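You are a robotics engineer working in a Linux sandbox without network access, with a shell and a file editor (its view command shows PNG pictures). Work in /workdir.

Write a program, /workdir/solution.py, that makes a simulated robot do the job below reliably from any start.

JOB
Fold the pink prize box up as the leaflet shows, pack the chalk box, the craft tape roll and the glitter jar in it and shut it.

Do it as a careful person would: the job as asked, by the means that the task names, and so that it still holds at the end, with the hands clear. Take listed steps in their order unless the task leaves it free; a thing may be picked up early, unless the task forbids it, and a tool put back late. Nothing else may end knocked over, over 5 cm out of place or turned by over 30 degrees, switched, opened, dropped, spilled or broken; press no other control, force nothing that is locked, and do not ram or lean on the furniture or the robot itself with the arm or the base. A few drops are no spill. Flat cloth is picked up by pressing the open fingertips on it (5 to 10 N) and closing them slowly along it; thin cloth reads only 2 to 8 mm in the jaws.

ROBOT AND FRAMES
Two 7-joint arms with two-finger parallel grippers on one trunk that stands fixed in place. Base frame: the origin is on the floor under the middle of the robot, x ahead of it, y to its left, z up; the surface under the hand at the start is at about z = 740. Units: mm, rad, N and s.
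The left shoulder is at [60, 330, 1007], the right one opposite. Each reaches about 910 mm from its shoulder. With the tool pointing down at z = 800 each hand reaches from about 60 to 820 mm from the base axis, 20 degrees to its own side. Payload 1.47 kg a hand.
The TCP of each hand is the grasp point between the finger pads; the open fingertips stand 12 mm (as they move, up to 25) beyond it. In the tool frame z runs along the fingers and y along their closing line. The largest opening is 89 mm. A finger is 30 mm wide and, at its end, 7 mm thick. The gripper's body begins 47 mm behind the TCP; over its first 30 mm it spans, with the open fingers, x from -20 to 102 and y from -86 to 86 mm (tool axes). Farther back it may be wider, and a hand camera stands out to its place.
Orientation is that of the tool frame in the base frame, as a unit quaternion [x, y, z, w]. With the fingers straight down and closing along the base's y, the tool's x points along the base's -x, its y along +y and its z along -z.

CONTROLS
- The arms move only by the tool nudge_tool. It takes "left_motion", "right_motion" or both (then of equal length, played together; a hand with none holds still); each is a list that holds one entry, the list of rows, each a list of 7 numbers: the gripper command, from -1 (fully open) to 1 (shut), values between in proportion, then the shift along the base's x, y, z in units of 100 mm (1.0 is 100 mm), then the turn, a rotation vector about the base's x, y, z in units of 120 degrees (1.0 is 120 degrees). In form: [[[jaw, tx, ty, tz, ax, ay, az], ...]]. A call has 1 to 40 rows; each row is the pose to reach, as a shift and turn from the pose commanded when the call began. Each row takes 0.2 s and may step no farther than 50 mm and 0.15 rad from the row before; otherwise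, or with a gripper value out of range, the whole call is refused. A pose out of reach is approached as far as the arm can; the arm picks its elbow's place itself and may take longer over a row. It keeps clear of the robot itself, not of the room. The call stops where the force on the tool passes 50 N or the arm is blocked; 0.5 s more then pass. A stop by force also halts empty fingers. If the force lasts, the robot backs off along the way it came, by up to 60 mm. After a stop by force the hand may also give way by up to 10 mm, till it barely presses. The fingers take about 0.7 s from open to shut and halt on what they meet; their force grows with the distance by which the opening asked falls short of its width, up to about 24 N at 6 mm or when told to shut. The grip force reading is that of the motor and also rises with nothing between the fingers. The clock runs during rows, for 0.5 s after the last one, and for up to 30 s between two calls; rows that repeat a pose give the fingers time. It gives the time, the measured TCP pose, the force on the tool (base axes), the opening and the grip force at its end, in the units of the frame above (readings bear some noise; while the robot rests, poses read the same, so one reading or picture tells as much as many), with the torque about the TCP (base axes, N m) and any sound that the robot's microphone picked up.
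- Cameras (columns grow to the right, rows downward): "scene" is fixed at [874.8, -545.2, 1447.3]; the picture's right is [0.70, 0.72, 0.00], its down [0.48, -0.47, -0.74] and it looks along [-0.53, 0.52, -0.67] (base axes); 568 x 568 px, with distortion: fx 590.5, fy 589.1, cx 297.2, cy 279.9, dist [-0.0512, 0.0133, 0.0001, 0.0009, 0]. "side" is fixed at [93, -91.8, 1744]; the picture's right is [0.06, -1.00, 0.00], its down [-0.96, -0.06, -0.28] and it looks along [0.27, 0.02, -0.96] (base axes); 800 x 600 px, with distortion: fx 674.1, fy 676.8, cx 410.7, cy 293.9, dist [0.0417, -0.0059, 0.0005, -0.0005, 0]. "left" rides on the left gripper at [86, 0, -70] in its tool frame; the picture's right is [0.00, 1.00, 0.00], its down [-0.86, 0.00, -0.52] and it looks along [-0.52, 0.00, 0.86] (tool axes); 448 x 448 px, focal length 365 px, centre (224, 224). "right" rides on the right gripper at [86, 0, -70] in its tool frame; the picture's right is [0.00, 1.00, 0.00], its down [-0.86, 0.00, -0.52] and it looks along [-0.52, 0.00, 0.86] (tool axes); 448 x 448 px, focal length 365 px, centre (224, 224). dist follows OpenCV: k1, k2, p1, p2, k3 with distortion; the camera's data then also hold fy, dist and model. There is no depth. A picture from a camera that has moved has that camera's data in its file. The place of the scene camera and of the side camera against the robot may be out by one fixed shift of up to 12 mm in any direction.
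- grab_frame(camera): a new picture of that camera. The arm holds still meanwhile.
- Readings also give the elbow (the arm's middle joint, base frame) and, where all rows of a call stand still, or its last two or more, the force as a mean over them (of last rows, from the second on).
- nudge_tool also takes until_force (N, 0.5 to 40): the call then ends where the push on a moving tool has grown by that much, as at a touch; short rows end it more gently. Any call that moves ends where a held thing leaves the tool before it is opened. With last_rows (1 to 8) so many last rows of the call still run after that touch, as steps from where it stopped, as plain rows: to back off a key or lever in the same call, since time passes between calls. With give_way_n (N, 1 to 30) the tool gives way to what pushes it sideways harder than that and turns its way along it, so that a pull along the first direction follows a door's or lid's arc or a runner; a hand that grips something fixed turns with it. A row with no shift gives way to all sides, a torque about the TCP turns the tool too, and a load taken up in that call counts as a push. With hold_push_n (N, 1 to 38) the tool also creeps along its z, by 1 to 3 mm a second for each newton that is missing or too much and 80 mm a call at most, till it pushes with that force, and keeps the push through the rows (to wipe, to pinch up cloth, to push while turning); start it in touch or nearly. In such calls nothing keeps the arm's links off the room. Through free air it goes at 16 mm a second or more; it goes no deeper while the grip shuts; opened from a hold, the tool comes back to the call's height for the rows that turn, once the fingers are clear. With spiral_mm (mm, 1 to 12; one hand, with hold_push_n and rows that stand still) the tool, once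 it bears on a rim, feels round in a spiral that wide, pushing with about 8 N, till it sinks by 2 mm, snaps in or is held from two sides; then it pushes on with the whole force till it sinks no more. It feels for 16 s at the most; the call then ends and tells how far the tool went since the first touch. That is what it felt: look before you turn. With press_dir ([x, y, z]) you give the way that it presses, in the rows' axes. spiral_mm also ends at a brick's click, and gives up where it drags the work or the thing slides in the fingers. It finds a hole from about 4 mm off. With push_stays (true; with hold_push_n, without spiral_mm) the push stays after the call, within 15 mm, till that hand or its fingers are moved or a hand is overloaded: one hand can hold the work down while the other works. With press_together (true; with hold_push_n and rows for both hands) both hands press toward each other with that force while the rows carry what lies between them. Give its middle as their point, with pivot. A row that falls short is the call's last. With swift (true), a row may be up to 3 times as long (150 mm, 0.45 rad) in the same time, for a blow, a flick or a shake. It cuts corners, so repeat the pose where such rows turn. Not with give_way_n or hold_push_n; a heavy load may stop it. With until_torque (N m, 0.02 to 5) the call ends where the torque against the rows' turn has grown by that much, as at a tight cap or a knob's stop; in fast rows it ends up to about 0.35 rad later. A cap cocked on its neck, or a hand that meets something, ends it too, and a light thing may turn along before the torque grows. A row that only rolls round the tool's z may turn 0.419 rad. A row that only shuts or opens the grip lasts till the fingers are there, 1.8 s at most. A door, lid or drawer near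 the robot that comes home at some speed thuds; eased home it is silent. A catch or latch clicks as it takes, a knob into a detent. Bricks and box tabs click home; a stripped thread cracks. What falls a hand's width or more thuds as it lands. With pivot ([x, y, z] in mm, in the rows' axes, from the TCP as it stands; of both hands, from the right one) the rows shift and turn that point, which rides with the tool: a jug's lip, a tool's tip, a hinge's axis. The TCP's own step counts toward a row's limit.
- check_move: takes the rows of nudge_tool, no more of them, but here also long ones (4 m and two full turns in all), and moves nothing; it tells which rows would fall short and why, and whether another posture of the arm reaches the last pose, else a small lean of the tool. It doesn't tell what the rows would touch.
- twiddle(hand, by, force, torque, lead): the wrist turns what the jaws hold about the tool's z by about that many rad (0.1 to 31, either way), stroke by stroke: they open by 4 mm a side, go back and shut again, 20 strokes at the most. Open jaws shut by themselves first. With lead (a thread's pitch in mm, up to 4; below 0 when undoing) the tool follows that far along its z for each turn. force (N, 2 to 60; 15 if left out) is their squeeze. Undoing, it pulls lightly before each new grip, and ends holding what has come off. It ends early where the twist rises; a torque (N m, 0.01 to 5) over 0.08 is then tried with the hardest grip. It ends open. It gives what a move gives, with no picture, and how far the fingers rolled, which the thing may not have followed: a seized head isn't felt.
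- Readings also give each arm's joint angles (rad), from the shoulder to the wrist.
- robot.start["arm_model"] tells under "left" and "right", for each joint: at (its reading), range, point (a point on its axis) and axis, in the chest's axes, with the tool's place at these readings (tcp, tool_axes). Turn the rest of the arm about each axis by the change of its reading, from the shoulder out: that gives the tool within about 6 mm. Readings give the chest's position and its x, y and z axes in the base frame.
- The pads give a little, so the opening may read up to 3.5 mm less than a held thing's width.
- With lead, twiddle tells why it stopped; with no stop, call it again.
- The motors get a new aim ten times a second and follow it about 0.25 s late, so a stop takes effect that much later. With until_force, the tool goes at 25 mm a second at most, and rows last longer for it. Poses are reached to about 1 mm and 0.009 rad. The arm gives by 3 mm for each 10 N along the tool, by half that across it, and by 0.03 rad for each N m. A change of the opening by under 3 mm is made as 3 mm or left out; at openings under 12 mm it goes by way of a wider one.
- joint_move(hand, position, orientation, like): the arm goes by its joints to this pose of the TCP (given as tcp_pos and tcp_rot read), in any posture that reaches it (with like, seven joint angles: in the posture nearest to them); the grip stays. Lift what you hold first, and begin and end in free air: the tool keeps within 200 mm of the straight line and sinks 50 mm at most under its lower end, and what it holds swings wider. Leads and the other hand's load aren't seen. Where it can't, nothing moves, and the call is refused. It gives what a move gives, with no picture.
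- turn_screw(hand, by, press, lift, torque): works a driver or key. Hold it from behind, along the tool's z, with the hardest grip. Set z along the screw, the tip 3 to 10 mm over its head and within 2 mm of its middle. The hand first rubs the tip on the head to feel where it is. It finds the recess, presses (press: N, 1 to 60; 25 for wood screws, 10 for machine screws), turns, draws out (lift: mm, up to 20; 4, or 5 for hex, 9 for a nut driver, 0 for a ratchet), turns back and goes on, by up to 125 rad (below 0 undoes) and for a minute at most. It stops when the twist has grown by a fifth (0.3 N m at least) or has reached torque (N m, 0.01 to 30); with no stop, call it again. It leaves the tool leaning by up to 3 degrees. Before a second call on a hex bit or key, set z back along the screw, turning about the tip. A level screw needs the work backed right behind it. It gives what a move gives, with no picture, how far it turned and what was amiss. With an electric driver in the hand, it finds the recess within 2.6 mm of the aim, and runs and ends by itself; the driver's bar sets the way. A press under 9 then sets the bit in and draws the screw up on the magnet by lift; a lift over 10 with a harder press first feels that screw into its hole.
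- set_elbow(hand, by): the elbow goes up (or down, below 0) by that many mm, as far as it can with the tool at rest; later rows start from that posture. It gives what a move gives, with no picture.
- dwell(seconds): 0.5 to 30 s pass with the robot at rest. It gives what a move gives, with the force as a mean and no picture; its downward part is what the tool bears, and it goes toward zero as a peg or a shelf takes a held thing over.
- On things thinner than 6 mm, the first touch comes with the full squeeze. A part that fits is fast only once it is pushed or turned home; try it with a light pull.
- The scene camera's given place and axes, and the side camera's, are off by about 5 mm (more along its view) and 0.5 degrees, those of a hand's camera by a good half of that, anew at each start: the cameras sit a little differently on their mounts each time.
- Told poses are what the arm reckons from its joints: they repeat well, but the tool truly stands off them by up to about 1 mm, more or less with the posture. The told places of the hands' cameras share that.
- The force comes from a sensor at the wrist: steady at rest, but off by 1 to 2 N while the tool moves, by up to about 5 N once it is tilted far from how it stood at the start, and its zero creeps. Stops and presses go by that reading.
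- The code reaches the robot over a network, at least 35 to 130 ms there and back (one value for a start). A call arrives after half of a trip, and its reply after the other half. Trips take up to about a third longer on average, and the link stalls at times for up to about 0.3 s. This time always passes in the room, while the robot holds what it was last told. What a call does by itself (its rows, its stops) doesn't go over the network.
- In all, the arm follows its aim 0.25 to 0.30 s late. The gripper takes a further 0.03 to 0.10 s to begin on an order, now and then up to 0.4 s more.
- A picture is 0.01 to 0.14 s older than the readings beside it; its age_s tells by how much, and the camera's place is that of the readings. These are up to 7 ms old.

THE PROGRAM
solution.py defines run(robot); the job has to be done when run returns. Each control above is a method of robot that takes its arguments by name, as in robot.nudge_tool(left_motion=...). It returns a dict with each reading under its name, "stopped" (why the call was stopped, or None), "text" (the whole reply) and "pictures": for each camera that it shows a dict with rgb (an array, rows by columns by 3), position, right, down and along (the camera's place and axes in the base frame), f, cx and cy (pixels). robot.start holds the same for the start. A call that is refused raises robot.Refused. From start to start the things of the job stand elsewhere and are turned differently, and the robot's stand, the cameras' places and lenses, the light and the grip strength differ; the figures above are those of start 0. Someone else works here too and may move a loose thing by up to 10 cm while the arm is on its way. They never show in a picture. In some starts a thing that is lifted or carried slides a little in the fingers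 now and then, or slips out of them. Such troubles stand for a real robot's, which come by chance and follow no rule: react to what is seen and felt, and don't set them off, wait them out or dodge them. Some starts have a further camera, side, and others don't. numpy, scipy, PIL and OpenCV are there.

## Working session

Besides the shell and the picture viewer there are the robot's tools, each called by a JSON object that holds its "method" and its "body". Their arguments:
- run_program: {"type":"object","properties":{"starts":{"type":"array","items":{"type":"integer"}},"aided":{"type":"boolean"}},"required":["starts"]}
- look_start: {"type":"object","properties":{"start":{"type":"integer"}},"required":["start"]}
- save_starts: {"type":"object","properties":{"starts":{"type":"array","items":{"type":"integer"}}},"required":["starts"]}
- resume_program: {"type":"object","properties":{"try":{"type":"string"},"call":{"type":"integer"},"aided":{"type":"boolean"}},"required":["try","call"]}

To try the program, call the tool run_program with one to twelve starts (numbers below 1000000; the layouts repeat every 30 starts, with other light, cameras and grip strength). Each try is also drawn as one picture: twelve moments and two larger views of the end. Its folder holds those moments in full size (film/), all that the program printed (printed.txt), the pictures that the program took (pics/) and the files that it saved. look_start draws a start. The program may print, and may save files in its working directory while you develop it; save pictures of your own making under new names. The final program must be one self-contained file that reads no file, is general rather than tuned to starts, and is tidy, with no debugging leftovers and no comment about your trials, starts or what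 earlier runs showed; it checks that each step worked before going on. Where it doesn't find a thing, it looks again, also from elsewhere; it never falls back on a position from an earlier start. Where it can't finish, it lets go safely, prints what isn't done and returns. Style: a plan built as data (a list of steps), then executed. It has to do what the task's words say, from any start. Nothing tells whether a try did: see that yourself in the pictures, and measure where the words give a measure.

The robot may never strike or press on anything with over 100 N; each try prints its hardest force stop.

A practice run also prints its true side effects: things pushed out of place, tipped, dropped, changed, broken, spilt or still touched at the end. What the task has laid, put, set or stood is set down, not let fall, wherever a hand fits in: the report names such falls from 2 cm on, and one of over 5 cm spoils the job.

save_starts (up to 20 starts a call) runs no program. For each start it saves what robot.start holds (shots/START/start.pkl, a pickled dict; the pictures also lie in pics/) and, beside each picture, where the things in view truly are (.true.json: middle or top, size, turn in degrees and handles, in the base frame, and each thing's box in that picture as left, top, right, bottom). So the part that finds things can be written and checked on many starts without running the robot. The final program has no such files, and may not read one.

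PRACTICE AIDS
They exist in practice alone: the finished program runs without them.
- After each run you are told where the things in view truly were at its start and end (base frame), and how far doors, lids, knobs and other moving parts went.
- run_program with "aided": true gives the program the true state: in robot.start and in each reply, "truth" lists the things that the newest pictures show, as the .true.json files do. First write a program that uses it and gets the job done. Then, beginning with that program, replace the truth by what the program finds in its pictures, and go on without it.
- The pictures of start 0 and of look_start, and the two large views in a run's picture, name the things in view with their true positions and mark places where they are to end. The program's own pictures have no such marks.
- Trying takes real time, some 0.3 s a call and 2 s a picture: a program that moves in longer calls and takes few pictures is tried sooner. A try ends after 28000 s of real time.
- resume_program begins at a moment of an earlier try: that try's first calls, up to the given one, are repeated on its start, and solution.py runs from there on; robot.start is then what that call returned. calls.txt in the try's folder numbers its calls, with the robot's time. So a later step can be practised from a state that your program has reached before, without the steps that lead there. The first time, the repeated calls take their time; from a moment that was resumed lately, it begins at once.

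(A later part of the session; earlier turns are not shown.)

```bash
cd /workdir && cat dev/src/3_arms.py dev/src/4_job.py
```

```text
# ---------------------------------------------------------------------------------------------------
# Moving the arms. A pose is [x, y, z of the TCP, azimuth of the hand's camera, lean toward x,
# lean toward y, opening]; the lean is that of the hand's upper end.

HANDS = ('left', 'right')
DOWN = Rotation.from_quat([0, 1, 0, 0])
OPEN = 89.0


def tip_reach(width):
    """How far the fingertips stand beyond the TCP."""
    return np.sqrt(55 ** 2 - (width / 2 - 8.8) ** 2) - 29.3


def orientation(pose):
    lean = Rotation.from_rotvec([-pose[5], pose[4], 0], degrees=True)
    return lean * Rotation.from_euler('z', pose[3] - 180, degrees=True) * DOWN


def shifted(pose, shift, width=None):
    return np.r_[pose[:3] + shift, pose[3:6], pose[6] if width is None else width]


class Arms:
    """Plays ways made of poses, and keeps track of the pose that each arm was last told."""

    def __init__(self, robot):
        self.robot, self.reading = robot, robot.start
        self.heard = ''
        self.told = {'left': np.r_[0, 0, 0, -90, 0, 0, OPEN], 'right': np.r_[0, 0, 0, 90, 0, 0, OPEN]}
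        self.told = {hand: self.measured(hand) for hand in HANDS}

    def measured(self, hand):
        turn = Rotation.from_quat(self.reading[hand + '_tcp_rot'])
        up = -turn.apply([0, 0, 1])
        lean = up[:2] * np.degrees(np.arccos(np.clip(up[2], -1, 1))) / max(np.hypot(*up[:2]), 1e-9)
        camera = (Rotation.from_rotvec([lean[1], -lean[0], 0], degrees=True) * turn).apply([1, 0, 0])
        before = self.told[hand]
        azimuth = before[3] + wrap(np.degrees(np.arctan2(camera[1], camera[0])) - before[3])
        return np.r_[self.reading[hand + '_tcp_pos'], azimuth, lean, before[6]]

    def force(self, hand):
        return np.linalg.norm(self.reading[hand + '_contact_force'])

    def width(self, hand):
        return self.reading[hand + '_gripper_width']

    def solids(self):
        return [solid for hand in HANDS for solid in hand_solids(
            np.array(self.reading[hand + '_tcp_pos']), orientation(self.measured(hand)).as_matrix(), self.width(hand))]

    def rows(self, hand, way, step):
        rows, here = [], self.told[hand]
        for pose in way:
            change = pose - here
            turn = np.hypot(*change[4:6]) + abs(change[3])
            count = max(1, int(np.ceil(max(np.linalg.norm(change[:3]) / step, turn / 8))))
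            rows += [here + change * (k + 1) / count for k in range(count)]
            here = pose
        return rows

    def motion(self, hand, rows):
        start = self.told[hand]
        back = orientation(start).inv()
        return [[[float(np.clip(1 - 2 * row[6] / OPEN, -1, 1)), *((row[:3] - start[:3]) / 100).tolist(),
                  *((orientation(row) * back).as_rotvec(degrees=True) / 120).tolist()] for row in rows]]

    def play(self, ways, step=40, **options):
        """Play each hand's way, all at once. Gives whether they ran to their ends."""
        plan = {hand: self.rows(hand, way, step) for hand, way in ways.items()}
        count = max(map(len, plan.values()))
        plan = {hand: rows + rows[-1:] * (count - len(rows)) for hand, rows in plan.items()}
        done = 0
        for _ in range(count // 40 + 8):
            part = {hand: rows[done:done + 40] for hand, rows in plan.items()}
            reply = self.robot.nudge_tool(**{hand + '_motion': self.motion(hand, rows) for hand, rows in part.items()},
                                          **options)
            self.note(reply)
            for hand, rows in part.items():
                self.told[hand] = rows[-1]
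                if reply['stopped'] or 'hold_push_n' in options or 'out of reach' in reply['text']:
                    self.told[hand] = self.measured(hand)
            if 'passed its limit' in reply['text'] or 'was blocked' in reply['text']:
                raise Trouble('a hand met something')
            if reply['stopped'] and 'left the tool' not in reply['text']:
                return False
            if reply['stopped']:
                done += int(np.argmin(sum(np.linalg.norm((np.array(rows) - self.told[hand])[:, :6], axis=1)
                                          for hand, rows in part.items())))
            else:
                done += 40
            if done >= count:
                return True
        raise Trouble('the arm keeps stopping')

    def note(self, reply):
        self.reading = reply
        self.heard += reply['text'].partition('heard:')[2].partition('\n')[0]

    def move(self, hand, *way, step=40, **options):
        return self.play({hand: way}, step, **options)

    def travel(self, hand, *way, step=40, **options):
        """A move that ends in free air, where the pose that is read is the pose that the arm was told."""
        finished = self.move(hand, *way, step=step, **options)
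        error = self.measured(hand) - self.told[hand]
        self.told[hand] = self.told[hand] + error * (1 if np.linalg.norm(error[:3]) > 1.5 else 0.5)
        return finished

    def reach(self, hand, *way, step=40):
        """Travel, and make sure of having arrived."""
        self.travel(hand, *way, step=step)
        if np.linalg.norm((self.told[hand] - way[-1])[:3]) > 3:
            self.travel(hand, way[-1], step=step)
        if np.linalg.norm((self.told[hand] - way[-1])[:3]) > 6:
            raise Trouble(f'the {hand} hand cannot get there')

    def rise(self, hand, by, width=None):
        self.travel(hand, shifted(self.told[hand], (0, 0, by), width))

    def set_width(self, hand, width, rows=3):
        self.move(hand, *[shifted(self.told[hand], 0, width)] * rows)

    def touch(self, hand, pose, force, step=3):
        """Go toward a pose until something is felt. Gives whether it was."""
        return not self.move(hand, pose, step=step, until_force=force)

    def push(self, hand, force, direction, way=None, step=3, **options):
        way = way or [self.told[hand]] * 5
        self.move(hand, *way, step=step, hold_push_n=force, press_dir=[float(k) for k in direction], **options)

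    def insist(self, hand, pose, most):
        """Make up for the give of the arm until the tool itself is at the pose, with a force up to most."""
        for _ in range(4):
            error = (pose - self.measured(hand))[:3]
            if np.linalg.norm(error) < 1.2 or self.force(hand) > most:
                return
            self.move(hand, shifted(self.told[hand], error * min(1, 5 / np.linalg.norm(error))), step=3)

    def dwell(self, seconds):
        self.note(self.robot.dwell(seconds=seconds))

    def raise_elbow(self, hand):
        if self.reading[hand + '_elbow'][2] < 1230:
            self.note(self.robot.set_elbow(hand=hand, by=250))
            self.told[hand] = self.measured(hand)


# ---------------------------------------------------------------------------------------------------
# What the program knows about the work, and the moves that all steps share.

DOWNWARD = (0, 0, -1)
SHOULDERS = {'left': (60, 330), 'right': (60, -330)}


class Job:
    def __init__(self, robot):
        self.robot, self.arms = robot, Arms(robot)
        self.gains = {camera: white_gains(picture['rgb']) for camera, picture in robot.start['pictures'].items()}
        self.mounts = {camera: np.zeros(6) for camera in self.gains}
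        x, y, _ = np.mean([robot.start[hand + '_tcp_pos'] for hand in HANDS], axis=0)
        self.state = {**dict.fromkeys(PANELS, 0.0), 'x': x, 'y': y, 'z': TABLE_Z + BOARD, 'yaw': 0.0}
        self.play = {}
        self.posts = dict.fromkeys(HANDS)
        self.sightings = {}
        self.overfold = {}
        self.attempt = 0

    def to_base(self, point):
        return turn_matrix((0, 0, 1), self.state['yaw']) @ point + [self.state[key] for key in 'xyz']

    def to_box(self, points):
        return (points - np.array([self.state[key] for key in 'xyz'])) @ turn_matrix((0, 0, 1), self.state['yaw'])

    def tip(self, u, v, h, camera, width=0.0, lean=(0, 0), pad=None):
        """The pose with the middle of the fingertips at this place, or the tip of the pad on the side named."""
        yaw = self.state['yaw']
        pose = np.r_[0, 0, 0, camera + yaw, turn_matrix((0, 0, 1), yaw)[:2, :2] @ lean, width]
        turn = orientation(pose)
        across = 0 if pad is None else np.sign(turn.apply([0, 1, 0]) @ heading(pad + yaw)) * width / 2
        return shifted(pose, self.to_base([u, v, h]) - turn.apply([0, across, tip_reach(width)]))

    def view(self, camera):
        picture = self.robot.grab_frame(camera=camera)['pictures'][camera]
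        view = View(camera, picture, self.gains[camera], self.mounts[camera], self.arms.solids())
        if camera in HANDS:
            for item in ITEMS:
                sighting = find_item(view, item, self.state['z'])
                if sighting and sighting.misfit < 3.5:
                    self.sightings[item] = sighting
        return view

    def look(self, hand, u, v, camera, ranges=None, height=160):
        """Update the box's place, and the angles in ranges, from over this place; from higher up if need be."""
        views = []
        for higher, reach in ((0, 24), (50, 130)):
            self.arms.travel(hand, self.tip(u, v, height + higher, camera, OPEN))
            views.append(self.view(hand))
            state = track(views, self.state, self.play, ranges or {}, reach)
            if agreement(views, state) > 0.6:
                self.state = state
                return
        raise Trouble('the box does not look as it should')

    def bear_on(self, hand, pose, force):
        """Come down toward the pose until the hand touches, and leave it pressing there."""
        if not self.arms.touch(hand, pose, 5, step=5):
            raise Trouble('there is nothing to hold down')
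        home = np.r_[SHOULDERS[hand] - pose[:2], 0]
        eased = shifted(self.arms.told[hand], 0.06 * force * home / np.linalg.norm(home))
        self.arms.push(hand, force, DOWNWARD, [eased] * 5, push_stays=True)

    def hold(self, hand, u, v, width, lean):
        """Hold the card down at this place, with the hand leaning toward its own side."""
        if self.posts[hand] != (u, v):
            self.let_go(hand)

            def over(h):
                return self.tip(u, v, h, 90 * np.sign(lean), width, (0, lean))

            self.arms.reach(hand, over(100), over(60))
            self.bear_on(hand, over(-6), 28)
            self.posts[hand] = (u, v)
            if (self.arms.measured(hand) - over(0))[2] > 16:
                raise Trouble('something is under the holding hand')

    def let_go(self, hand):
        post, self.posts[hand] = self.posts[hand], None
        if post == 'pinch':
            self.arms.set_width(hand, 32)
        if post:
            self.arms.rise(hand, 85)

    def park(self, hand):
        self.let_go(hand)
        sign = 1 if hand == 'left' else -1
        self.arms.travel(hand, self.tip(0, 60 * sign + 250 * sign - 45, 190, 0, 50))
        self.arms.raise_elbow(hand)

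    def stand_clear(self):
        """Let go of everything, go straight up and then aside."""
        for hand in HANDS:
            self.let_go(hand)
            self.arms.rise(hand, max(0, self.state['z'] + 150 - self.arms.told[hand][2]))
        for hand in HANDS:
            self.park(hand)

    def refit(self):
        """Find the box again with both hands' cameras, after an attempt that went wrong."""
        views = []
        for hand, v, camera in (('left', 130, 90), ('right', -200, -90)):
            self.arms.travel(hand, self.tip(0, v, 220, camera, OPEN))
            views.append(self.view(hand))
        self.state = track(views, self.state, self.play, {}, 130)
```

```bash
cd /workdir && cat dev/src/5_fold.py
```

```text
# ---------------------------------------------------------------------------------------------------
# The steps. Each gives by how much it missed its aim; nothing or less means that it worked.

SET_SHARE = 0.6
SET_TIME = 10


def find_blank(job):
    """Find the flat blank, and learn from it how the hands' cameras truly sit."""
    arms = job.arms
    if job.attempt:
        arms.play({hand: [np.r_[450, sign * (330 - 90 * job.attempt), 1020, 0, 0, 0, OPEN]]
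                   for hand, sign in zip(HANDS, (1, -1))})
    views = [job.view(camera) for camera in job.gains]
    job.state = search(views, job.state, 330, np.arange(-24, 25, 6), 12)
    job.state = refine(views, job.state, {'x': 20, 'y': 20, 'yaw': 5}, (16, 10, 6))
    if agreement(views, job.state) < 0.15:
        return 1
    views = []
    for camera, height, lean in ((-90, 190, 0), (0, 190, 0), (0, 100, 0), (90, 150, 15)):
        arms.play({'left': [job.tip(0, 110, height, camera, OPEN, (0, lean))],
                   'right': [job.tip(0, -190, height, -camera, OPEN, (0, -lean))]})
        views += [job.view(hand) for hand in HANDS]
    job.state = search(views, job.state, 120, (-4, 0, 4), 8)
    arms.reach('left', job.tip(0, 30, 80, 90), job.tip(0, 30, 22, 90))
    if not arms.touch('left', job.tip(0, 30, -15, 90), 4):
        return 1
    job.state['z'] += (arms.measured('left') - job.tip(0, 30, CARD - 0.4, 90))[2]
    arms.travel('left', job.tip(0, 30, 160, 90, OPEN))
    views.append(job.view('left'))
    mounts = {hand: job.mounts[hand] for hand in HANDS}
    job.state = refine(views, job.state, {'x': 20, 'y': 20, 'yaw': 5}, (16, 10, 6, 4, 3, 3), mounts=mounts)
    fits = [agreement([view], job.state) for view in views]
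    if min(fits) > 0.6:
        job.mounts.update(mounts)
    return 0.6 - min(fits)


def overfold(job, name, first, wanted):
    """How far to fold a crease so that it springs back to the wanted angle."""
    if name in job.overfold and job.state[name] > 50:
        job.overfold[name] = min(168, job.overfold[name] + (wanted - job.state[name]) / SET_SHARE)
    return job.overfold.setdefault(name, first)


Flat = namedtuple('Flat', 'length camera first second sweep')
SIDE_WALL = Flat(47, -90, first=(70, 4), second=(70, 8), sweep=(36, 4))
WING = Flat(39, -90, first=(44, 6), second=(30, 10), sweep=(24, 10))
FLAP = Flat(38, 0, first=(44, 6), second=(30, 10), sweep=(24, 25))


def fold_flat(job, name, flat, hinge, top, aside=0):
    """With the right hand, prise a panel off the board by its edge, get under it and fold it over to top.

    flat gives the opening and the outward lean of the hand for the two prises and for the sweep."""
    arms, length, angle = job.arms, flat.length, job.state[name]
    outward = PANELS[name].outward
    out, inward = heading(outward)[:2], -heading(outward + job.state['yaw'])

    def pad(r, h, stance, along=0):
        return job.tip(*(hinge + r * out + (0, along)), h, flat.camera, stance[0], stance[1] * out, outward)

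    def prise(force, start, end, step):
        arms.push('right', force, inward, [arms.told['right']] * 4)
        arc = [shifted(arms.told['right'], length * ((cosd(start) - cosd(a)) * inward + (0, 0, sind(a) - sind(start))))
               for a in np.linspace(start, end, 6)[1:]]
        arms.push('right', force, inward, arc, step=step)

    def behind(a, r=length - 9):
        return pad(r * cosd(a) + 1.5 * sind(a), 1.5 + r * sind(a) - 1.5 * cosd(a), flat.sweep, aside)

    arms.reach('right', pad(length + 10, 80, flat.first))
    if angle < 12:
        arms.reach('right', pad(length + 9, 7, flat.first))
        arms.touch('right', pad(length + 9, -6, flat.first), 3, step=2)
        level = (arms.measured('right') - pad(length + 9, 0, flat.first))[2]
        arms.move('right', pad(length + 2, level + 0.2, flat.first))
        prise(13, 0, 42, 2)
        arms.travel('right', pad(length + 14, 0.67 * length, flat.second))
    if angle < 40:
        start = max(17, angle)
        level = max(3, length * sind(start) - 11)
        arms.travel('right', pad(length + 10, level, flat.second), pad(length * cosd(start) + 3, level, flat.second))
        prise(8, start, start + 29, 3)
        here = arms.told['right']
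        arms.move('right', *[shifted(here, length * (a * inward + (0, 0, b))) for a, b in ((0.21, 0.15), (0.38, 0.22))],
                  step=4)
    else:
        arms.travel('right', pad(length + 5, length - 20, flat.sweep, aside), behind(min(angle - 15, 75), length - 13))
    arms.move('right', behind(90, length - 11), *[behind(a) for a in range(105, int(top) - 4, 15)], behind(top), step=4)
    arms.insist('right', behind(top), 20)
    arms.dwell(SET_TIME)
    rest = SET_SHARE * top
    arms.move('right', *[behind(a) for a in np.arange(top - 15, rest - 20, -15)], behind(rest - 20), step=8)
    arms.travel('right', pad((length - 9) * cosd(rest - 20) + 6, 80, flat.sweep, aside))


def fold_side(job, side):
    name, ears = side_name(side), [ear_name(side, end) for end in (BACK, FRONT)]
    job.hold('left', 0, 45, 30, 25)
    job.look('right', side * 70, -15, -90, {name: (0, 110)} if job.attempt else None)
    if job.state[name] < 87:
        fold_flat(job, name, SIDE_WALL, np.array([side * 86.5, 10]), overfold(job, name, 148, 90), aside=-22)
        job.state.update({name: 90, **dict.fromkeys(ears, -20)})
        job.look('right', side * 70, -15, -90, {name: (0, 110), **dict.fromkeys(ears, (-70, 10))})
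        job.play.update(dict.fromkeys([name, *ears], 3))
    return 86 - job.state[name]


def fold_ear(job, side, end, hand, post):
    """Turn the ear in between the nearly shut fingers, then push it farther with the corner of one pad."""
    arms, name = job.arms, ear_name(side, end)
    hinge = np.array([side * 86.5, end * 68.5])

    def along(a):
        return np.array([-side * sind(a), end * cosd(a)])

    def fork(a, h=22, width=6, wide=1):
        return job.tip(*(hinge + 38 * along(a) + (side * wide, 0)), h, side * end * (a - 90), width)

    def behind(a, h=13):
        corner = hinge + 42 * along(a) + 1.5 * along(a - 90)
        return job.tip(*(corner - (side * 14.5, 0)), h, 0, 30, (0, end * 12), end * 90)

    other = HANDS[hand == 'left']
    if job.posts[hand]:
        job.hold(other, *post)
        job.let_go(hand)
    job.hold(other, *post)
    job.look(hand, side * 55, end * 60, -side * end * 90, {name: (-70, 110)})
    if job.state[name] < 86:
        start = max(0, job.state[name])
        wide = 12 if start < 20 else 0
        arms.reach(hand, fork(start, 90, 64, wide), fork(start, 22, 64, wide))
        arms.move(hand, fork(start, 22, 30, wide / 3), *[fork(start)] * 3)
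        arms.move(hand, *[fork(a) for a in np.linspace(start, 90, 14)], step=20)
        top = overfold(job, name, 150, 90)
        arms.move(hand, job.tip(side * 40, end * 72, 18, 0, 30, (0, end * 6), end * 90),
                  *[behind(a) for a in np.linspace(95, top, 7)], step=8)
        arms.dwell(SET_TIME)
        arms.move(hand, *[behind(a) for a in np.linspace(top, 78, 5)[1:]], step=12)
        arms.travel(hand, behind(78, 90))
        job.state[name] = 90
        job.look(hand, side * 45, end * 50, 0, {name: (-30, 120)})
    return 86 - job.state[name]


def side_grip(job, side, h=24, width=0, pitch=0):
    """The right hand astride a side wall, with the tray pitched up about its back crease."""
    v = 44 - (h - 24) * 0.47
    return job.tip(side * 86.5, -72 + v * cosd(pitch) - h * sind(pitch), v * sind(pitch) + h * cosd(pitch),
                   -90, width, (0, -25 - pitch))


def pinch_side(job, side):
    job.arms.reach('right', side_grip(job, side, 100, 36), side_grip(job, side, 24, 36))
    job.arms.move('right', side_grip(job, side, 24, 12), *[side_grip(job, side)] * 3)
    job.posts['right'] = 'pinch'
    job.state[side_name(side)] = 90


def look_at_front(job):
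    job.look('left', 0, 75, 0, {'front': (0, 95), 'rim': (0, 100), 'inner': (0, 110)})


def raise_front(job):
    """Tip the tray so that the front lifts off the board, get a finger under it and stand it up."""
    arms = job.arms

    def fork(v, h, lean, width):
        return job.tip(0, v, h, 0, width, (0, lean))

    def arc(a, width=8, r=72):
        return fork(72 + r * cosd(a), 1.5 + r * sind(a), 90 - a, width)

    job.let_go('left')
    job.let_go('right')
    if job.attempt:
        look_at_front(job)
    else:
        job.look('left', 0, 75, 0)
    if job.state['front'] < 35:
        arms.reach('left', fork(200, 150, 45, 50))
        if abs(job.state['far side'] - 90) > 3:
            pinch_side(job, FAR)
            job.let_go('right')
        pinch_side(job, NEAR)
        arms.move('right', *[side_grip(job, NEAR, pitch=a) for a in (3, 6, 9, 12, 14)])
        arms.reach('left', fork(187, 103, 45, 50))
        arms.move('left', fork(137, 53, 45, 50), step=15)
        shares = np.linspace(0, 1, 7)[1:]
        arms.play({'left': [fork(137 - 14 * k, 53, 45, 50 - 42 * k) for k in shares],
                   'right': [side_grip(job, NEAR, pitch=14 * (1 - k)) for k in shares]})
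        arms.move('left', *[arc(a) for a in range(50, 91, 5)], fork(66, 73, -4, 8))
        arms.dwell(8)
        arms.move('left', *[arc(a) for a in range(90, 54, -5)], arc(55, 30), arc(55, 30))
        arms.travel('left', arc(55, 30, 130))
        job.state['front'] = 50
        job.look('left', 0, 75, 0, {'front': (0, 95)})
        job.play.update(front=3, rim=3, inner=3)
    return 35 - job.state['front']


def on_inner_wall(front, roll, r):
    """The place (v, h) on the inner wall's face, r from its crease, with the rim and it turned by roll."""
    return (np.array([72, 1.5]) + 48 * heading(front)[:2] + 6 * heading(front + roll / 2)[:2]
            + r * heading(front + roll)[:2] + 1.5 * heading(front + roll - 90)[:2])


def roll_inner_wall(job):
    """Push the inner wall over the ears, squeeze it to the front wall and press the tabs home."""
    arms = job.arms

    def pusher(v, h, lean, width=0):
        return job.tip(0, v, h, 0, width, (0, lean), -90)

    def astride(inside, h, outside=75):
        return job.tip(0, (inside + outside) / 2, h, 0, outside - inside)

    if job.posts['right'] != 'pinch':
        look_at_front(job)
        pinch_side(job, NEAR)
    arms.heard = ''
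    front, rolled = job.state['front'], job.state['rim'] + job.state['inner']
    if front < 80 or rolled < 150:
        first = max(15, front - 18)
        v, h = on_inner_wall(first, rolled, 30)
        arms.reach('left', pusher(v + 25, h + 50, 40), pusher(v + 6, h + 4, 40))
        way = []
        for angle, roll, lean in ((50, 5, 40), (65, 25, 30), (80, 40, 15), (91, 55, 8), (91, 75, 8), (91, 90, 8)):
            if angle > first:
                way.append(pusher(*(on_inner_wall(angle, max(roll, rolled), 30) + (3, 0)), lean))
        arms.move('left', *way, step=6)
        v, h = on_inner_wall(91, 90, 28)
        arms.move('left', pusher(v - 3, h, 0), pusher(v - 3, h, 0, 42), pusher(v - 3, h, 8, 42), step=6)
        for roll, lean in ((110, 8), (125, 6)):
            v, h = on_inner_wall(91, roll, 28)
            arms.move('left', pusher(v, h, lean, 75 - v), step=5)
        arms.move('left', astride(43, 32), astride(44, 13), astride(50, 11), astride(56, 9), astride(62, 9),
                  astride(62, 9), step=4)
        arms.move('left', *[job.tip(0, 68.5, 9, 0)] * 4)
        arms.move('left', *[job.tip(0, 68.5, 12, 0, 30)] * 3)
        arms.travel('left', job.tip(0, 69, 80, 0, 30))
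    arms.reach('left', job.tip(0, 68, 80, 0), job.tip(0, 68, 62, 0))
    if arms.touch('left', job.tip(0, 68, 42, 0), 5, step=2):
        arms.push('left', 13, DOWNWARD)
        arms.push('left', 20, DOWNWARD)
    arms.rise('left', 40)
    job.state.update(front=89.5, rim=93, inner=87)
    job.look('left', 0, 50, 0, {'front': (30, 95)})
    if job.state['front'] < 84:
        look_at_front(job)
        return 1
    if 'click' not in arms.heard and not job.attempt:
        return 1
    job.state.update(front=89.5, rim=93, inner=87)
    job.state.update(dict.fromkeys([*map(side_name, (NEAR, FAR)), ear_name(NEAR, FRONT), ear_name(FAR, FRONT)], 90))
    job.play = {ear_name(side, BACK): 2 for side in (NEAR, FAR)}
    return 0
```

```bash
cd /workdir && cat dev/src/6_lid.py dev/src/7_pack.py dev/src/8_plan.py
```

```text
def front_grip(job, h=22, width=0, pitch=0, shift=(0, 0)):
    """The left hand astride the front wall, with the tray pitched up about its front edge."""
    return job.tip(shift[0], shift[1] + 73.5 - 4.5 * cosd(pitch) + h * sind(pitch), 4.5 * sind(pitch) + h * cosd(pitch),
                   0, width, (0, pitch))


def pinch_front(job):
    job.arms.reach('left', front_grip(job, 100, 36), front_grip(job, 22, 36))
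    job.arms.move('left', front_grip(job, 22, 16), *[front_grip(job)] * 3)
    job.posts['left'] = 'pinch'


def look_at_lid(job, ranges):
    job.look('left', 0, 0, 90, ranges, height=210)


def draw_tray_in(job):
    """Slide the tray toward the left arm, as far as the items allow, so that both hands reach its lid."""
    job.let_go('right')
    job.park('right')
    across = float(np.clip(450 - job.state['x'], -25, 25))
    along = max(0.0, -90 - job.state['y'])
    if along > 15:
        job.arms.travel('left', job.tip(0, 190, 170, -90, OPEN))
        job.view('left')
    for item, sighting in job.sightings.items():
        u, v, _ = job.to_box(footprint(item, sighting.centre, sighting.yaw)).T
        if (abs(u - across / 2) < 110).any() and v.min() > 0:
            along = max(0.0, min(along, v.min() - 105))
    job.look('left', 0, 50, 0)
    pinch_front(job)
    job.arms.move('left', front_grip(job, 22.5, shift=(across, along)), step=15)
    job.state['x'], job.state['y'], _ = job.to_base([across, along, 0])
    job.let_go('left')
    job.look('left', 0, 50, 0)
    return 0


def raise_back(job):
    """Tip the tray so that the lid lifts off the board, get a finger under its flap and stand it up."""
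    arms = job.arms

    def under(a, r):
        return job.tip(0, -72 - r * cosd(a) - 1.5 * sind(a), 1.5 + r * sind(a) - 1.5 * cosd(a), 0, 50, (0, -45), -90)

    if job.attempt:
        look_at_lid(job, {'back': (0, 70)})
    if job.state['back'] < 25:
        arms.reach('right', under(25, 280))
        pinch_front(job)
        arms.move('left', *[front_grip(job, pitch=a) for a in (3, 6, 9, 12)])
        arms.reach('right', under(12, 270), under(3, 238))
        arms.move('right', under(3, 200), step=20)
        shares = np.linspace(0, 1, 5)[1:]
        arms.play({'left': [front_grip(job, pitch=12 * (1 - k)) for k in shares],
                   'right': [under(3 + 10 * k, 196) for k in shares]})
        arms.move('right', *[under(a, 192) for a in range(20, 101, 10)], step=15)
        arms.dwell(SET_TIME)
        arms.move('right', *[under(a, 192) for a in (85, 75, 65, 55, 45, 35, 28)], step=30)
        arms.travel('right', under(28, 280))
        job.let_go('left')
        job.state['back'] = 40
        look_at_lid(job, {'back': (0, 70)})
        job.play.update(back=3, lid=2)
    return 25 - job.state['back']


def look_down_on_lid(job, u, ranges=None):
    job.look('right', u, -255, -90, ranges, height=150)


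def lay_lid_down(job):
    """Rock the box over onto its lid and hold the lid down, so that its wings and flap lie on the board."""
    arms = job.arms
    if job.posts['left'] == 'lid':
        return

    def on_lid(a):
        return job.tip(0, -72 - 88 * cosd(a) + 7 * sind(a), 7 + 88 * sind(a), 90, 0, (0, 20))

    job.park('right')
    look_at_lid(job, {'floor': (0, 60), 'back': (0, 70)} if job.attempt else None)
    if job.state['floor'] < 15:
        arms.reach('left', job.tip(0, 40, 130, 90, 0, (0, 20)), on_lid(85))
        arms.move('left', *[on_lid(a) for a in range(70, 9, -10)], step=12)
        job.bear_on('left', job.tip(0, -160, -6, 90, 0, (0, 20)), 28)
        job.state['x'], job.state['y'], _ = job.to_base([0, -16, 0])
        job.state.update(floor=job.state['back'], back=0.0, lid=0.0)
    else:
        arms.reach('left', job.tip(0, -120, 190, 90, 0, (0, 20)), job.tip(0, -144, 25, 90, 0, (0, 20)))
        job.bear_on('left', job.tip(0, -144, -6, 90, 0, (0, 20)), 28)
    job.posts['left'] = 'lid'
    job.play = {**{name: spread for name, spread in job.play.items() if name not in ('back', 'lid')}, 'floor': 3}


def fold_wing(job, side):
    name = wing_name(side)
    lay_lid_down(job)
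    look_down_on_lid(job, side * 50, {name: (0, 115)} if job.attempt else None)
    if job.state[name] < 89:
        fold_flat(job, name, WING, np.array([side * 81.5, -208]), overfold(job, name, 155, 93))
        job.state[name] = 93
        look_down_on_lid(job, side * 50, {name: (0, 115)})
        job.play[name] = 2
    return 89 - job.state[name]


def fold_flap(job):
    """The flap is left short of square: its spring against the front wall is what keeps the lid shut."""
    lay_lid_down(job)
    look_down_on_lid(job, 0, {'flap': (0, 100)} if job.attempt else None)
    if job.state['flap'] < 55:
        fold_flat(job, 'flap', FLAP, np.array([0, -252.5]), overfold(job, 'flap', 108, 64))
        job.state['flap'] = 64
        look_down_on_lid(job, 0, {'flap': (0, 100)})
        job.play['flap'] = 2
    return 55 - job.state['flap']


def set_tray_down(job):
    """Rock the box back onto its floor by its rim."""
    arms = job.arms

    def on_rim(a):
        return job.tip(0, -72 + 153 * cosd(a + 19.3), 4 + 153 * sind(a + 19.3), 90)

    job.park('right')
    if job.posts['left'] == 'lid':
        job.posts['left'] = None
        arms.rise('left', 30)
        arms.travel('left', job.tip(0, -150, 190, 90, 0, (0, 20)))
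    job.play.update(back=3, lid=2)
    look_at_lid(job, {'floor': (0, 60), 'back': (0, 70)})
    rock = job.state['floor']
    if rock > 5:
        arms.reach('left', on_rim(rock + 6) + np.r_[0, 0, 30, 0, 0, 0, 0], on_rim(rock + 4))
        arms.move('left', *[on_rim(a) for a in np.linspace(rock, 0, 7)], step=10)
        arms.dwell(2)
        arms.travel('left', job.tip(0, 80, 100, 90))
        job.state['x'], job.state['y'], _ = job.to_base([0, 16, 0])
        job.state.update(floor=0.0, back=rock + job.state['back'])
        job.play.pop('floor')
        look_at_lid(job, {'back': (0, 70), 'floor': (0, 60)})
        job.play['floor'] = 3
    if job.state['floor'] <= 5:
        job.state['floor'] = 0.0
        job.play.pop('floor')
    return job.state['floor']


def shut_lid(job):
    """The right hand swings the lid over while the left tucks the flap in behind the front wall."""
    arms = job.arms

    def on_lid(back, lid, r, off, lean=40):
        down = heading(180 - back - lid)
        v, h = (-72, 1.5) + (48 * heading(180 - back) + r * down + off * heading(270 - back - lid))[:2]
        return job.tip(0, v, h, 0, 0, (0, -lean))

    def swing(back, lid):
        return on_lid(back, lid, np.interp(lid, (0, 20, 30, 40, 48, 52), (115, 105, 95, 80, 60, 45)),
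                      np.interp(lid, (0, 40, 55, 80, 90), (5, 4, 0.5, 0.5, 1.5)), np.interp(lid, (20, 30), (45, 40)))

    def on_flap(lid, flap, r, lean=45, width=50):
        v, h = (-72, 49.5) + (133 * heading(90 - lid) + r * heading(90 - lid - flap) + 1.5 * heading(180 - lid - flap))[:2]
        return job.tip(0, v, h, 0, width, (0, lean), 90)

    def on_rim(h):
        return job.tip(0, 76, h, 90, 40, (0, 25))

    look_at_lid(job, {'back': (10, 95), 'lid': (-5, 100)} if job.attempt else {'back': (10, 70)})
    back, lid = job.state['back'], max(0.0, job.state['lid'])
    if back + lid < 165:
        arms.raise_elbow('right')
        arms.reach('left', on_rim(100), on_rim(62))
        job.bear_on('left', on_rim(40), 14)
        job.posts['left'] = 'rim'
        first = max(8, back - 16)
        arms.reach('right', on_lid(first, 0, 215, 5, 45), swing(first, lid))
        arms.move('right', *[swing(a, lid) for a in np.linspace(first, 90, 8)], step=20)
        arms.move('right', *[swing(90, a) for a in (10, 20, 30, 40, 48, 52) if a > lid], swing(90, 52), step=10)
        job.posts['left'] = None
        arms.rise('left', 14)
        arms.reach('left', job.tip(0, 150, 90, 90, 40, (0, 25)), job.tip(0, 130, 130, 0, 50, (0, 45)))
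        arms.move('right', swing(90, 56), swing(90, 60), step=5)
        arms.reach('left', on_flap(60, 30, 26), on_flap(60, 50, 26), step=15)
        arms.move('left', *[on_flap(60, a, 26) for a in (65, 75, 85, 95, 104)], step=5)
        angles = np.linspace(60, 79, 9)
        arms.play({'left': [on_flap(a, 103, *(np.interp(a, (63, 79), pair) for pair in ((26, 17), (45, 21), (50, 40))))
                            for a in angles],
                   'right': [swing(90, a) for a in angles]})
        away = turn_matrix((0, 0, 1), job.state['yaw'])
        arms.travel('left', *[shifted(arms.told['left'], away @ shift) for shift in ((0, 8, 6), (0, 60, 70))], step=8)
        arms.move('right', swing(90, 85), swing(90, 90), step=3)
    else:
        arms.reach('right', job.tip(0, -60, 120, 0, 0, (0, -40)), job.tip(0, -27, 72, 0, 0, (0, -40)))
        arms.touch('right', swing(90, 90), 5)
    arms.push('right', 12, DOWNWARD)
    arms.dwell(SET_TIME)
    arms.rise('right', 80)
    job.park('right')
    arms.dwell(5)
    job.state.update({'back': 88, 'lid': 93, 'flap': 86})
    job.look('left', 20, 0, 0, {'back': (30, 95), 'lid': (20, 100)}, height=190)
    return 174 - job.state['back'] - job.state['lid']


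Grasp = namedtuple('Grasp', 'camera width')
LOOKOUTS = ((0, 190), (-110, 200), (110, 200), (0, 340), (-130, 350), (130, 350), (0, 30), (-150, 30), (150, 30))


def choose_grasp(job, item, sighting):
    """The way of taking the item that leaves the fingers most room, with the camera off the far side."""
    centre = job.to_box(sighting.centre)
    edge = np.linspace(-1, 1, 18)
    walls = [(86 * a, 70 * b) for k in edge for a, b in ((k, 1), (k, -1), (1, k), (-1, k))]
    others = [job.to_box(footprint(other, seen.centre, seen.yaw))[:, :2]
              for other, seen in job.sightings.items() if other != item]
    around = np.vstack([walls, *others, *((a + b) / 2 for a, b in ((o, np.roll(o, 1, axis=0)) for o in others))])
    if item.round:
        grasps = [Grasp(camera, item.width) for camera in range(-180, 91, 15)]
    else:
        along = sighting.yaw - job.state['yaw']
        grasps = [Grasp(along + 90 * k, item.length if k % 2 else item.width) for k in range(-3, 3)
                  if -195 <= along + 90 * k <= 105]

    def merit(grasp):
        a, b = abs((around - centre[:2]) @ np.array([heading(grasp.camera)[:2], heading(grasp.camera + 90)[:2]]).T).T
        room = np.hypot(np.maximum(a - 16, 0), np.maximum(b - grasp.width / 2 - 21, 0)).min()
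        far_out = max(0, centre[0] + 102 * cosd(grasp.camera) - 190)
        return min(room, 12) - 0.15 * far_out - 0.3 * (grasp.width - item.width) - 0.005 * abs(grasp.camera)

    return max(grasps, key=merit)


def look_at_item(job, item, u, v, camera, height):
    """A fresh sighting of the item, from nearly straight over this place."""
    job.arms.travel('left', job.tip(*((u, v) - 0.3 * height * heading(camera)[:2]), height, camera, OPEN))
    sighting = find_item(job.view('left'), item, job.state['z'])
    if sighting:
        job.sightings[item] = sighting
    return sighting


def seek(job, item):
    """Look where the item was last seen, else all round, until it is seen from close by."""
    lookouts = iter(LOOKOUTS)
    for _ in range(len(LOOKOUTS) + 4):
        last = job.sightings.pop(item, None)
        if last:
            u, v, _ = job.to_box(last.centre)
            sighting = look_at_item(job, item, u, v, choose_grasp(job, item, last).camera, 120)
            if sighting and np.linalg.norm(sighting.centre - last.centre) < 30:
                return sighting
        else:
            place = next(lookouts, None)
            if place is None:
                break
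            look_at_item(job, item, *place, -90, 200)
    raise Trouble(f'the {item.name} is nowhere to be seen')


def off_berth(job, item, sighting):
    """By how much the item lies too far from its place in the box."""
    return np.linalg.norm(job.to_box(sighting.centre)[:2] - item.berth[:2]) - 9


def pack(job, item):
    arms = job.arms
    job.park('right')
    look_at_lid(job, None)
    sighting = seek(job, item)
    if off_berth(job, item, sighting) <= 0:
        return 0
    grasp = choose_grasp(job, item, sighting)
    u, v, _ = job.to_box(sighting.centre)
    inside = abs(u) < 86 and abs(v) < 70
    low = 3 + CARD * inside
    wide, firm = grasp.width + 16, grasp.width - 3

    arms.reach('left', job.tip(u, v, 70, grasp.camera, wide), job.tip(u, v, 55 if inside else 35, grasp.camera, wide))
    if arms.touch('left', job.tip(u, v, low, grasp.camera, wide), 6, step=5):
        arms.rise('left', 70)
        return 99
    arms.move('left', *[job.tip(u, v, low, grasp.camera, firm)] * 5)
    job.posts['left'] = 'item'

    berth_u, berth_v, lie = item.berth
    camera = lie + (90 if grasp.width > item.width else 0)
    camera = min((camera - 180 * k for k in (0, 1, 2) if camera - 180 * k <= 105), key=lambda c: abs(c - grasp.camera))
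    way = [job.tip(u, v, 34, grasp.camera, firm)]
    if not inside:
        gate = (berth_u, 125) if v > 100 else (u, v)
        way += [job.tip(*gate, 34, camera if v > 100 else grasp.camera, firm), job.tip(*gate, 62, camera, firm),
                job.tip(berth_u, 25, 62, camera, firm)]
    arms.travel('left', *way, job.tip(berth_u, berth_v, 34, camera, firm), step=25)
    arms.touch('left', job.tip(berth_u, berth_v, 3.5, camera, firm), 3, step=4)
    job.posts['left'] = None
    arms.set_width('left', grasp.width + 12)
    arms.rise('left', 75)
    sighting = look_at_item(job, item, berth_u, berth_v, camera, 120)
    return off_berth(job, item, sighting) if sighting else 99


# ---------------------------------------------------------------------------------------------------
# The plan. A step is tried again while it misses; after its last attempt a miss up to grace will do.

Step = namedtuple('Step', 'words action details grace')
ATTEMPTS = 4

PLAN = [
    Step('find the blank', find_blank, (), 0),
    Step('fold the near side up', fold_side, (NEAR,), 4),
    Step('fold the far side up', fold_side, (FAR,), 4),
    Step('fold the far back ear in', fold_ear, (FAR, BACK, 'right', (0, 85, 60, 25)), 4),
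    Step('fold the near back ear in', fold_ear, (NEAR, BACK, 'right', (0, 85, 60, 25)), 4),
    Step('fold the far front ear in', fold_ear, (FAR, FRONT, 'right', (-30, 146, 50, 20)), 8),
    Step('fold the near front ear in', fold_ear, (NEAR, FRONT, 'left', (0, -110, 60, -25)), 8),
    Step('fold the front wall up', raise_front, (), 10),
    Step('roll the inner wall over and lock it', roll_inner_wall, (), 0),
    Step('bring the tray within reach of both hands', draw_tray_in, (), 0),
    Step('fold the back wall up', raise_back, (), 5),
    Step('fold the near wing in', fold_wing, (NEAR,), 3),
    Step('fold the far wing in', fold_wing, (FAR,), 3),
    Step('fold the flap in', fold_flap, (), 10),
    Step('set the box on its floor', set_tray_down, (), 0),
    *(Step(f'pack the {item.name}', pack, (item,), 12) for item in ITEMS),
    Step('shut the lid', shut_lid, (), 0),
]


def carry_out(job, step):
    """Gives whether the step is done."""
    miss, shaken = np.inf, False
    for job.attempt in range(ATTEMPTS):
        try:
            if shaken:
                job.stand_clear()
                if step.action is not find_blank:
                    job.refit()
            miss, shaken = step.action(job, *step.details), False
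        except (Trouble, job.robot.Refused) as trouble:
            print(f'{step.words}: {trouble}')
            miss, shaken = np.inf, True
        if miss <= 0:
            break
    return miss <= step.grace


def run(robot):
    job = Job(robot)
    left_to_do = list(PLAN)
    while left_to_do and carry_out(job, left_to_do[0]):
        left_to_do.pop(0)
    try:
        job.stand_clear()
    except (Trouble, robot.Refused) as trouble:
        print(f'moving the hands clear: {trouble}')
    print('Not done: ' + '; '.join(step.words for step in left_to_do) if left_to_do else 'The box is packed and shut.')
```

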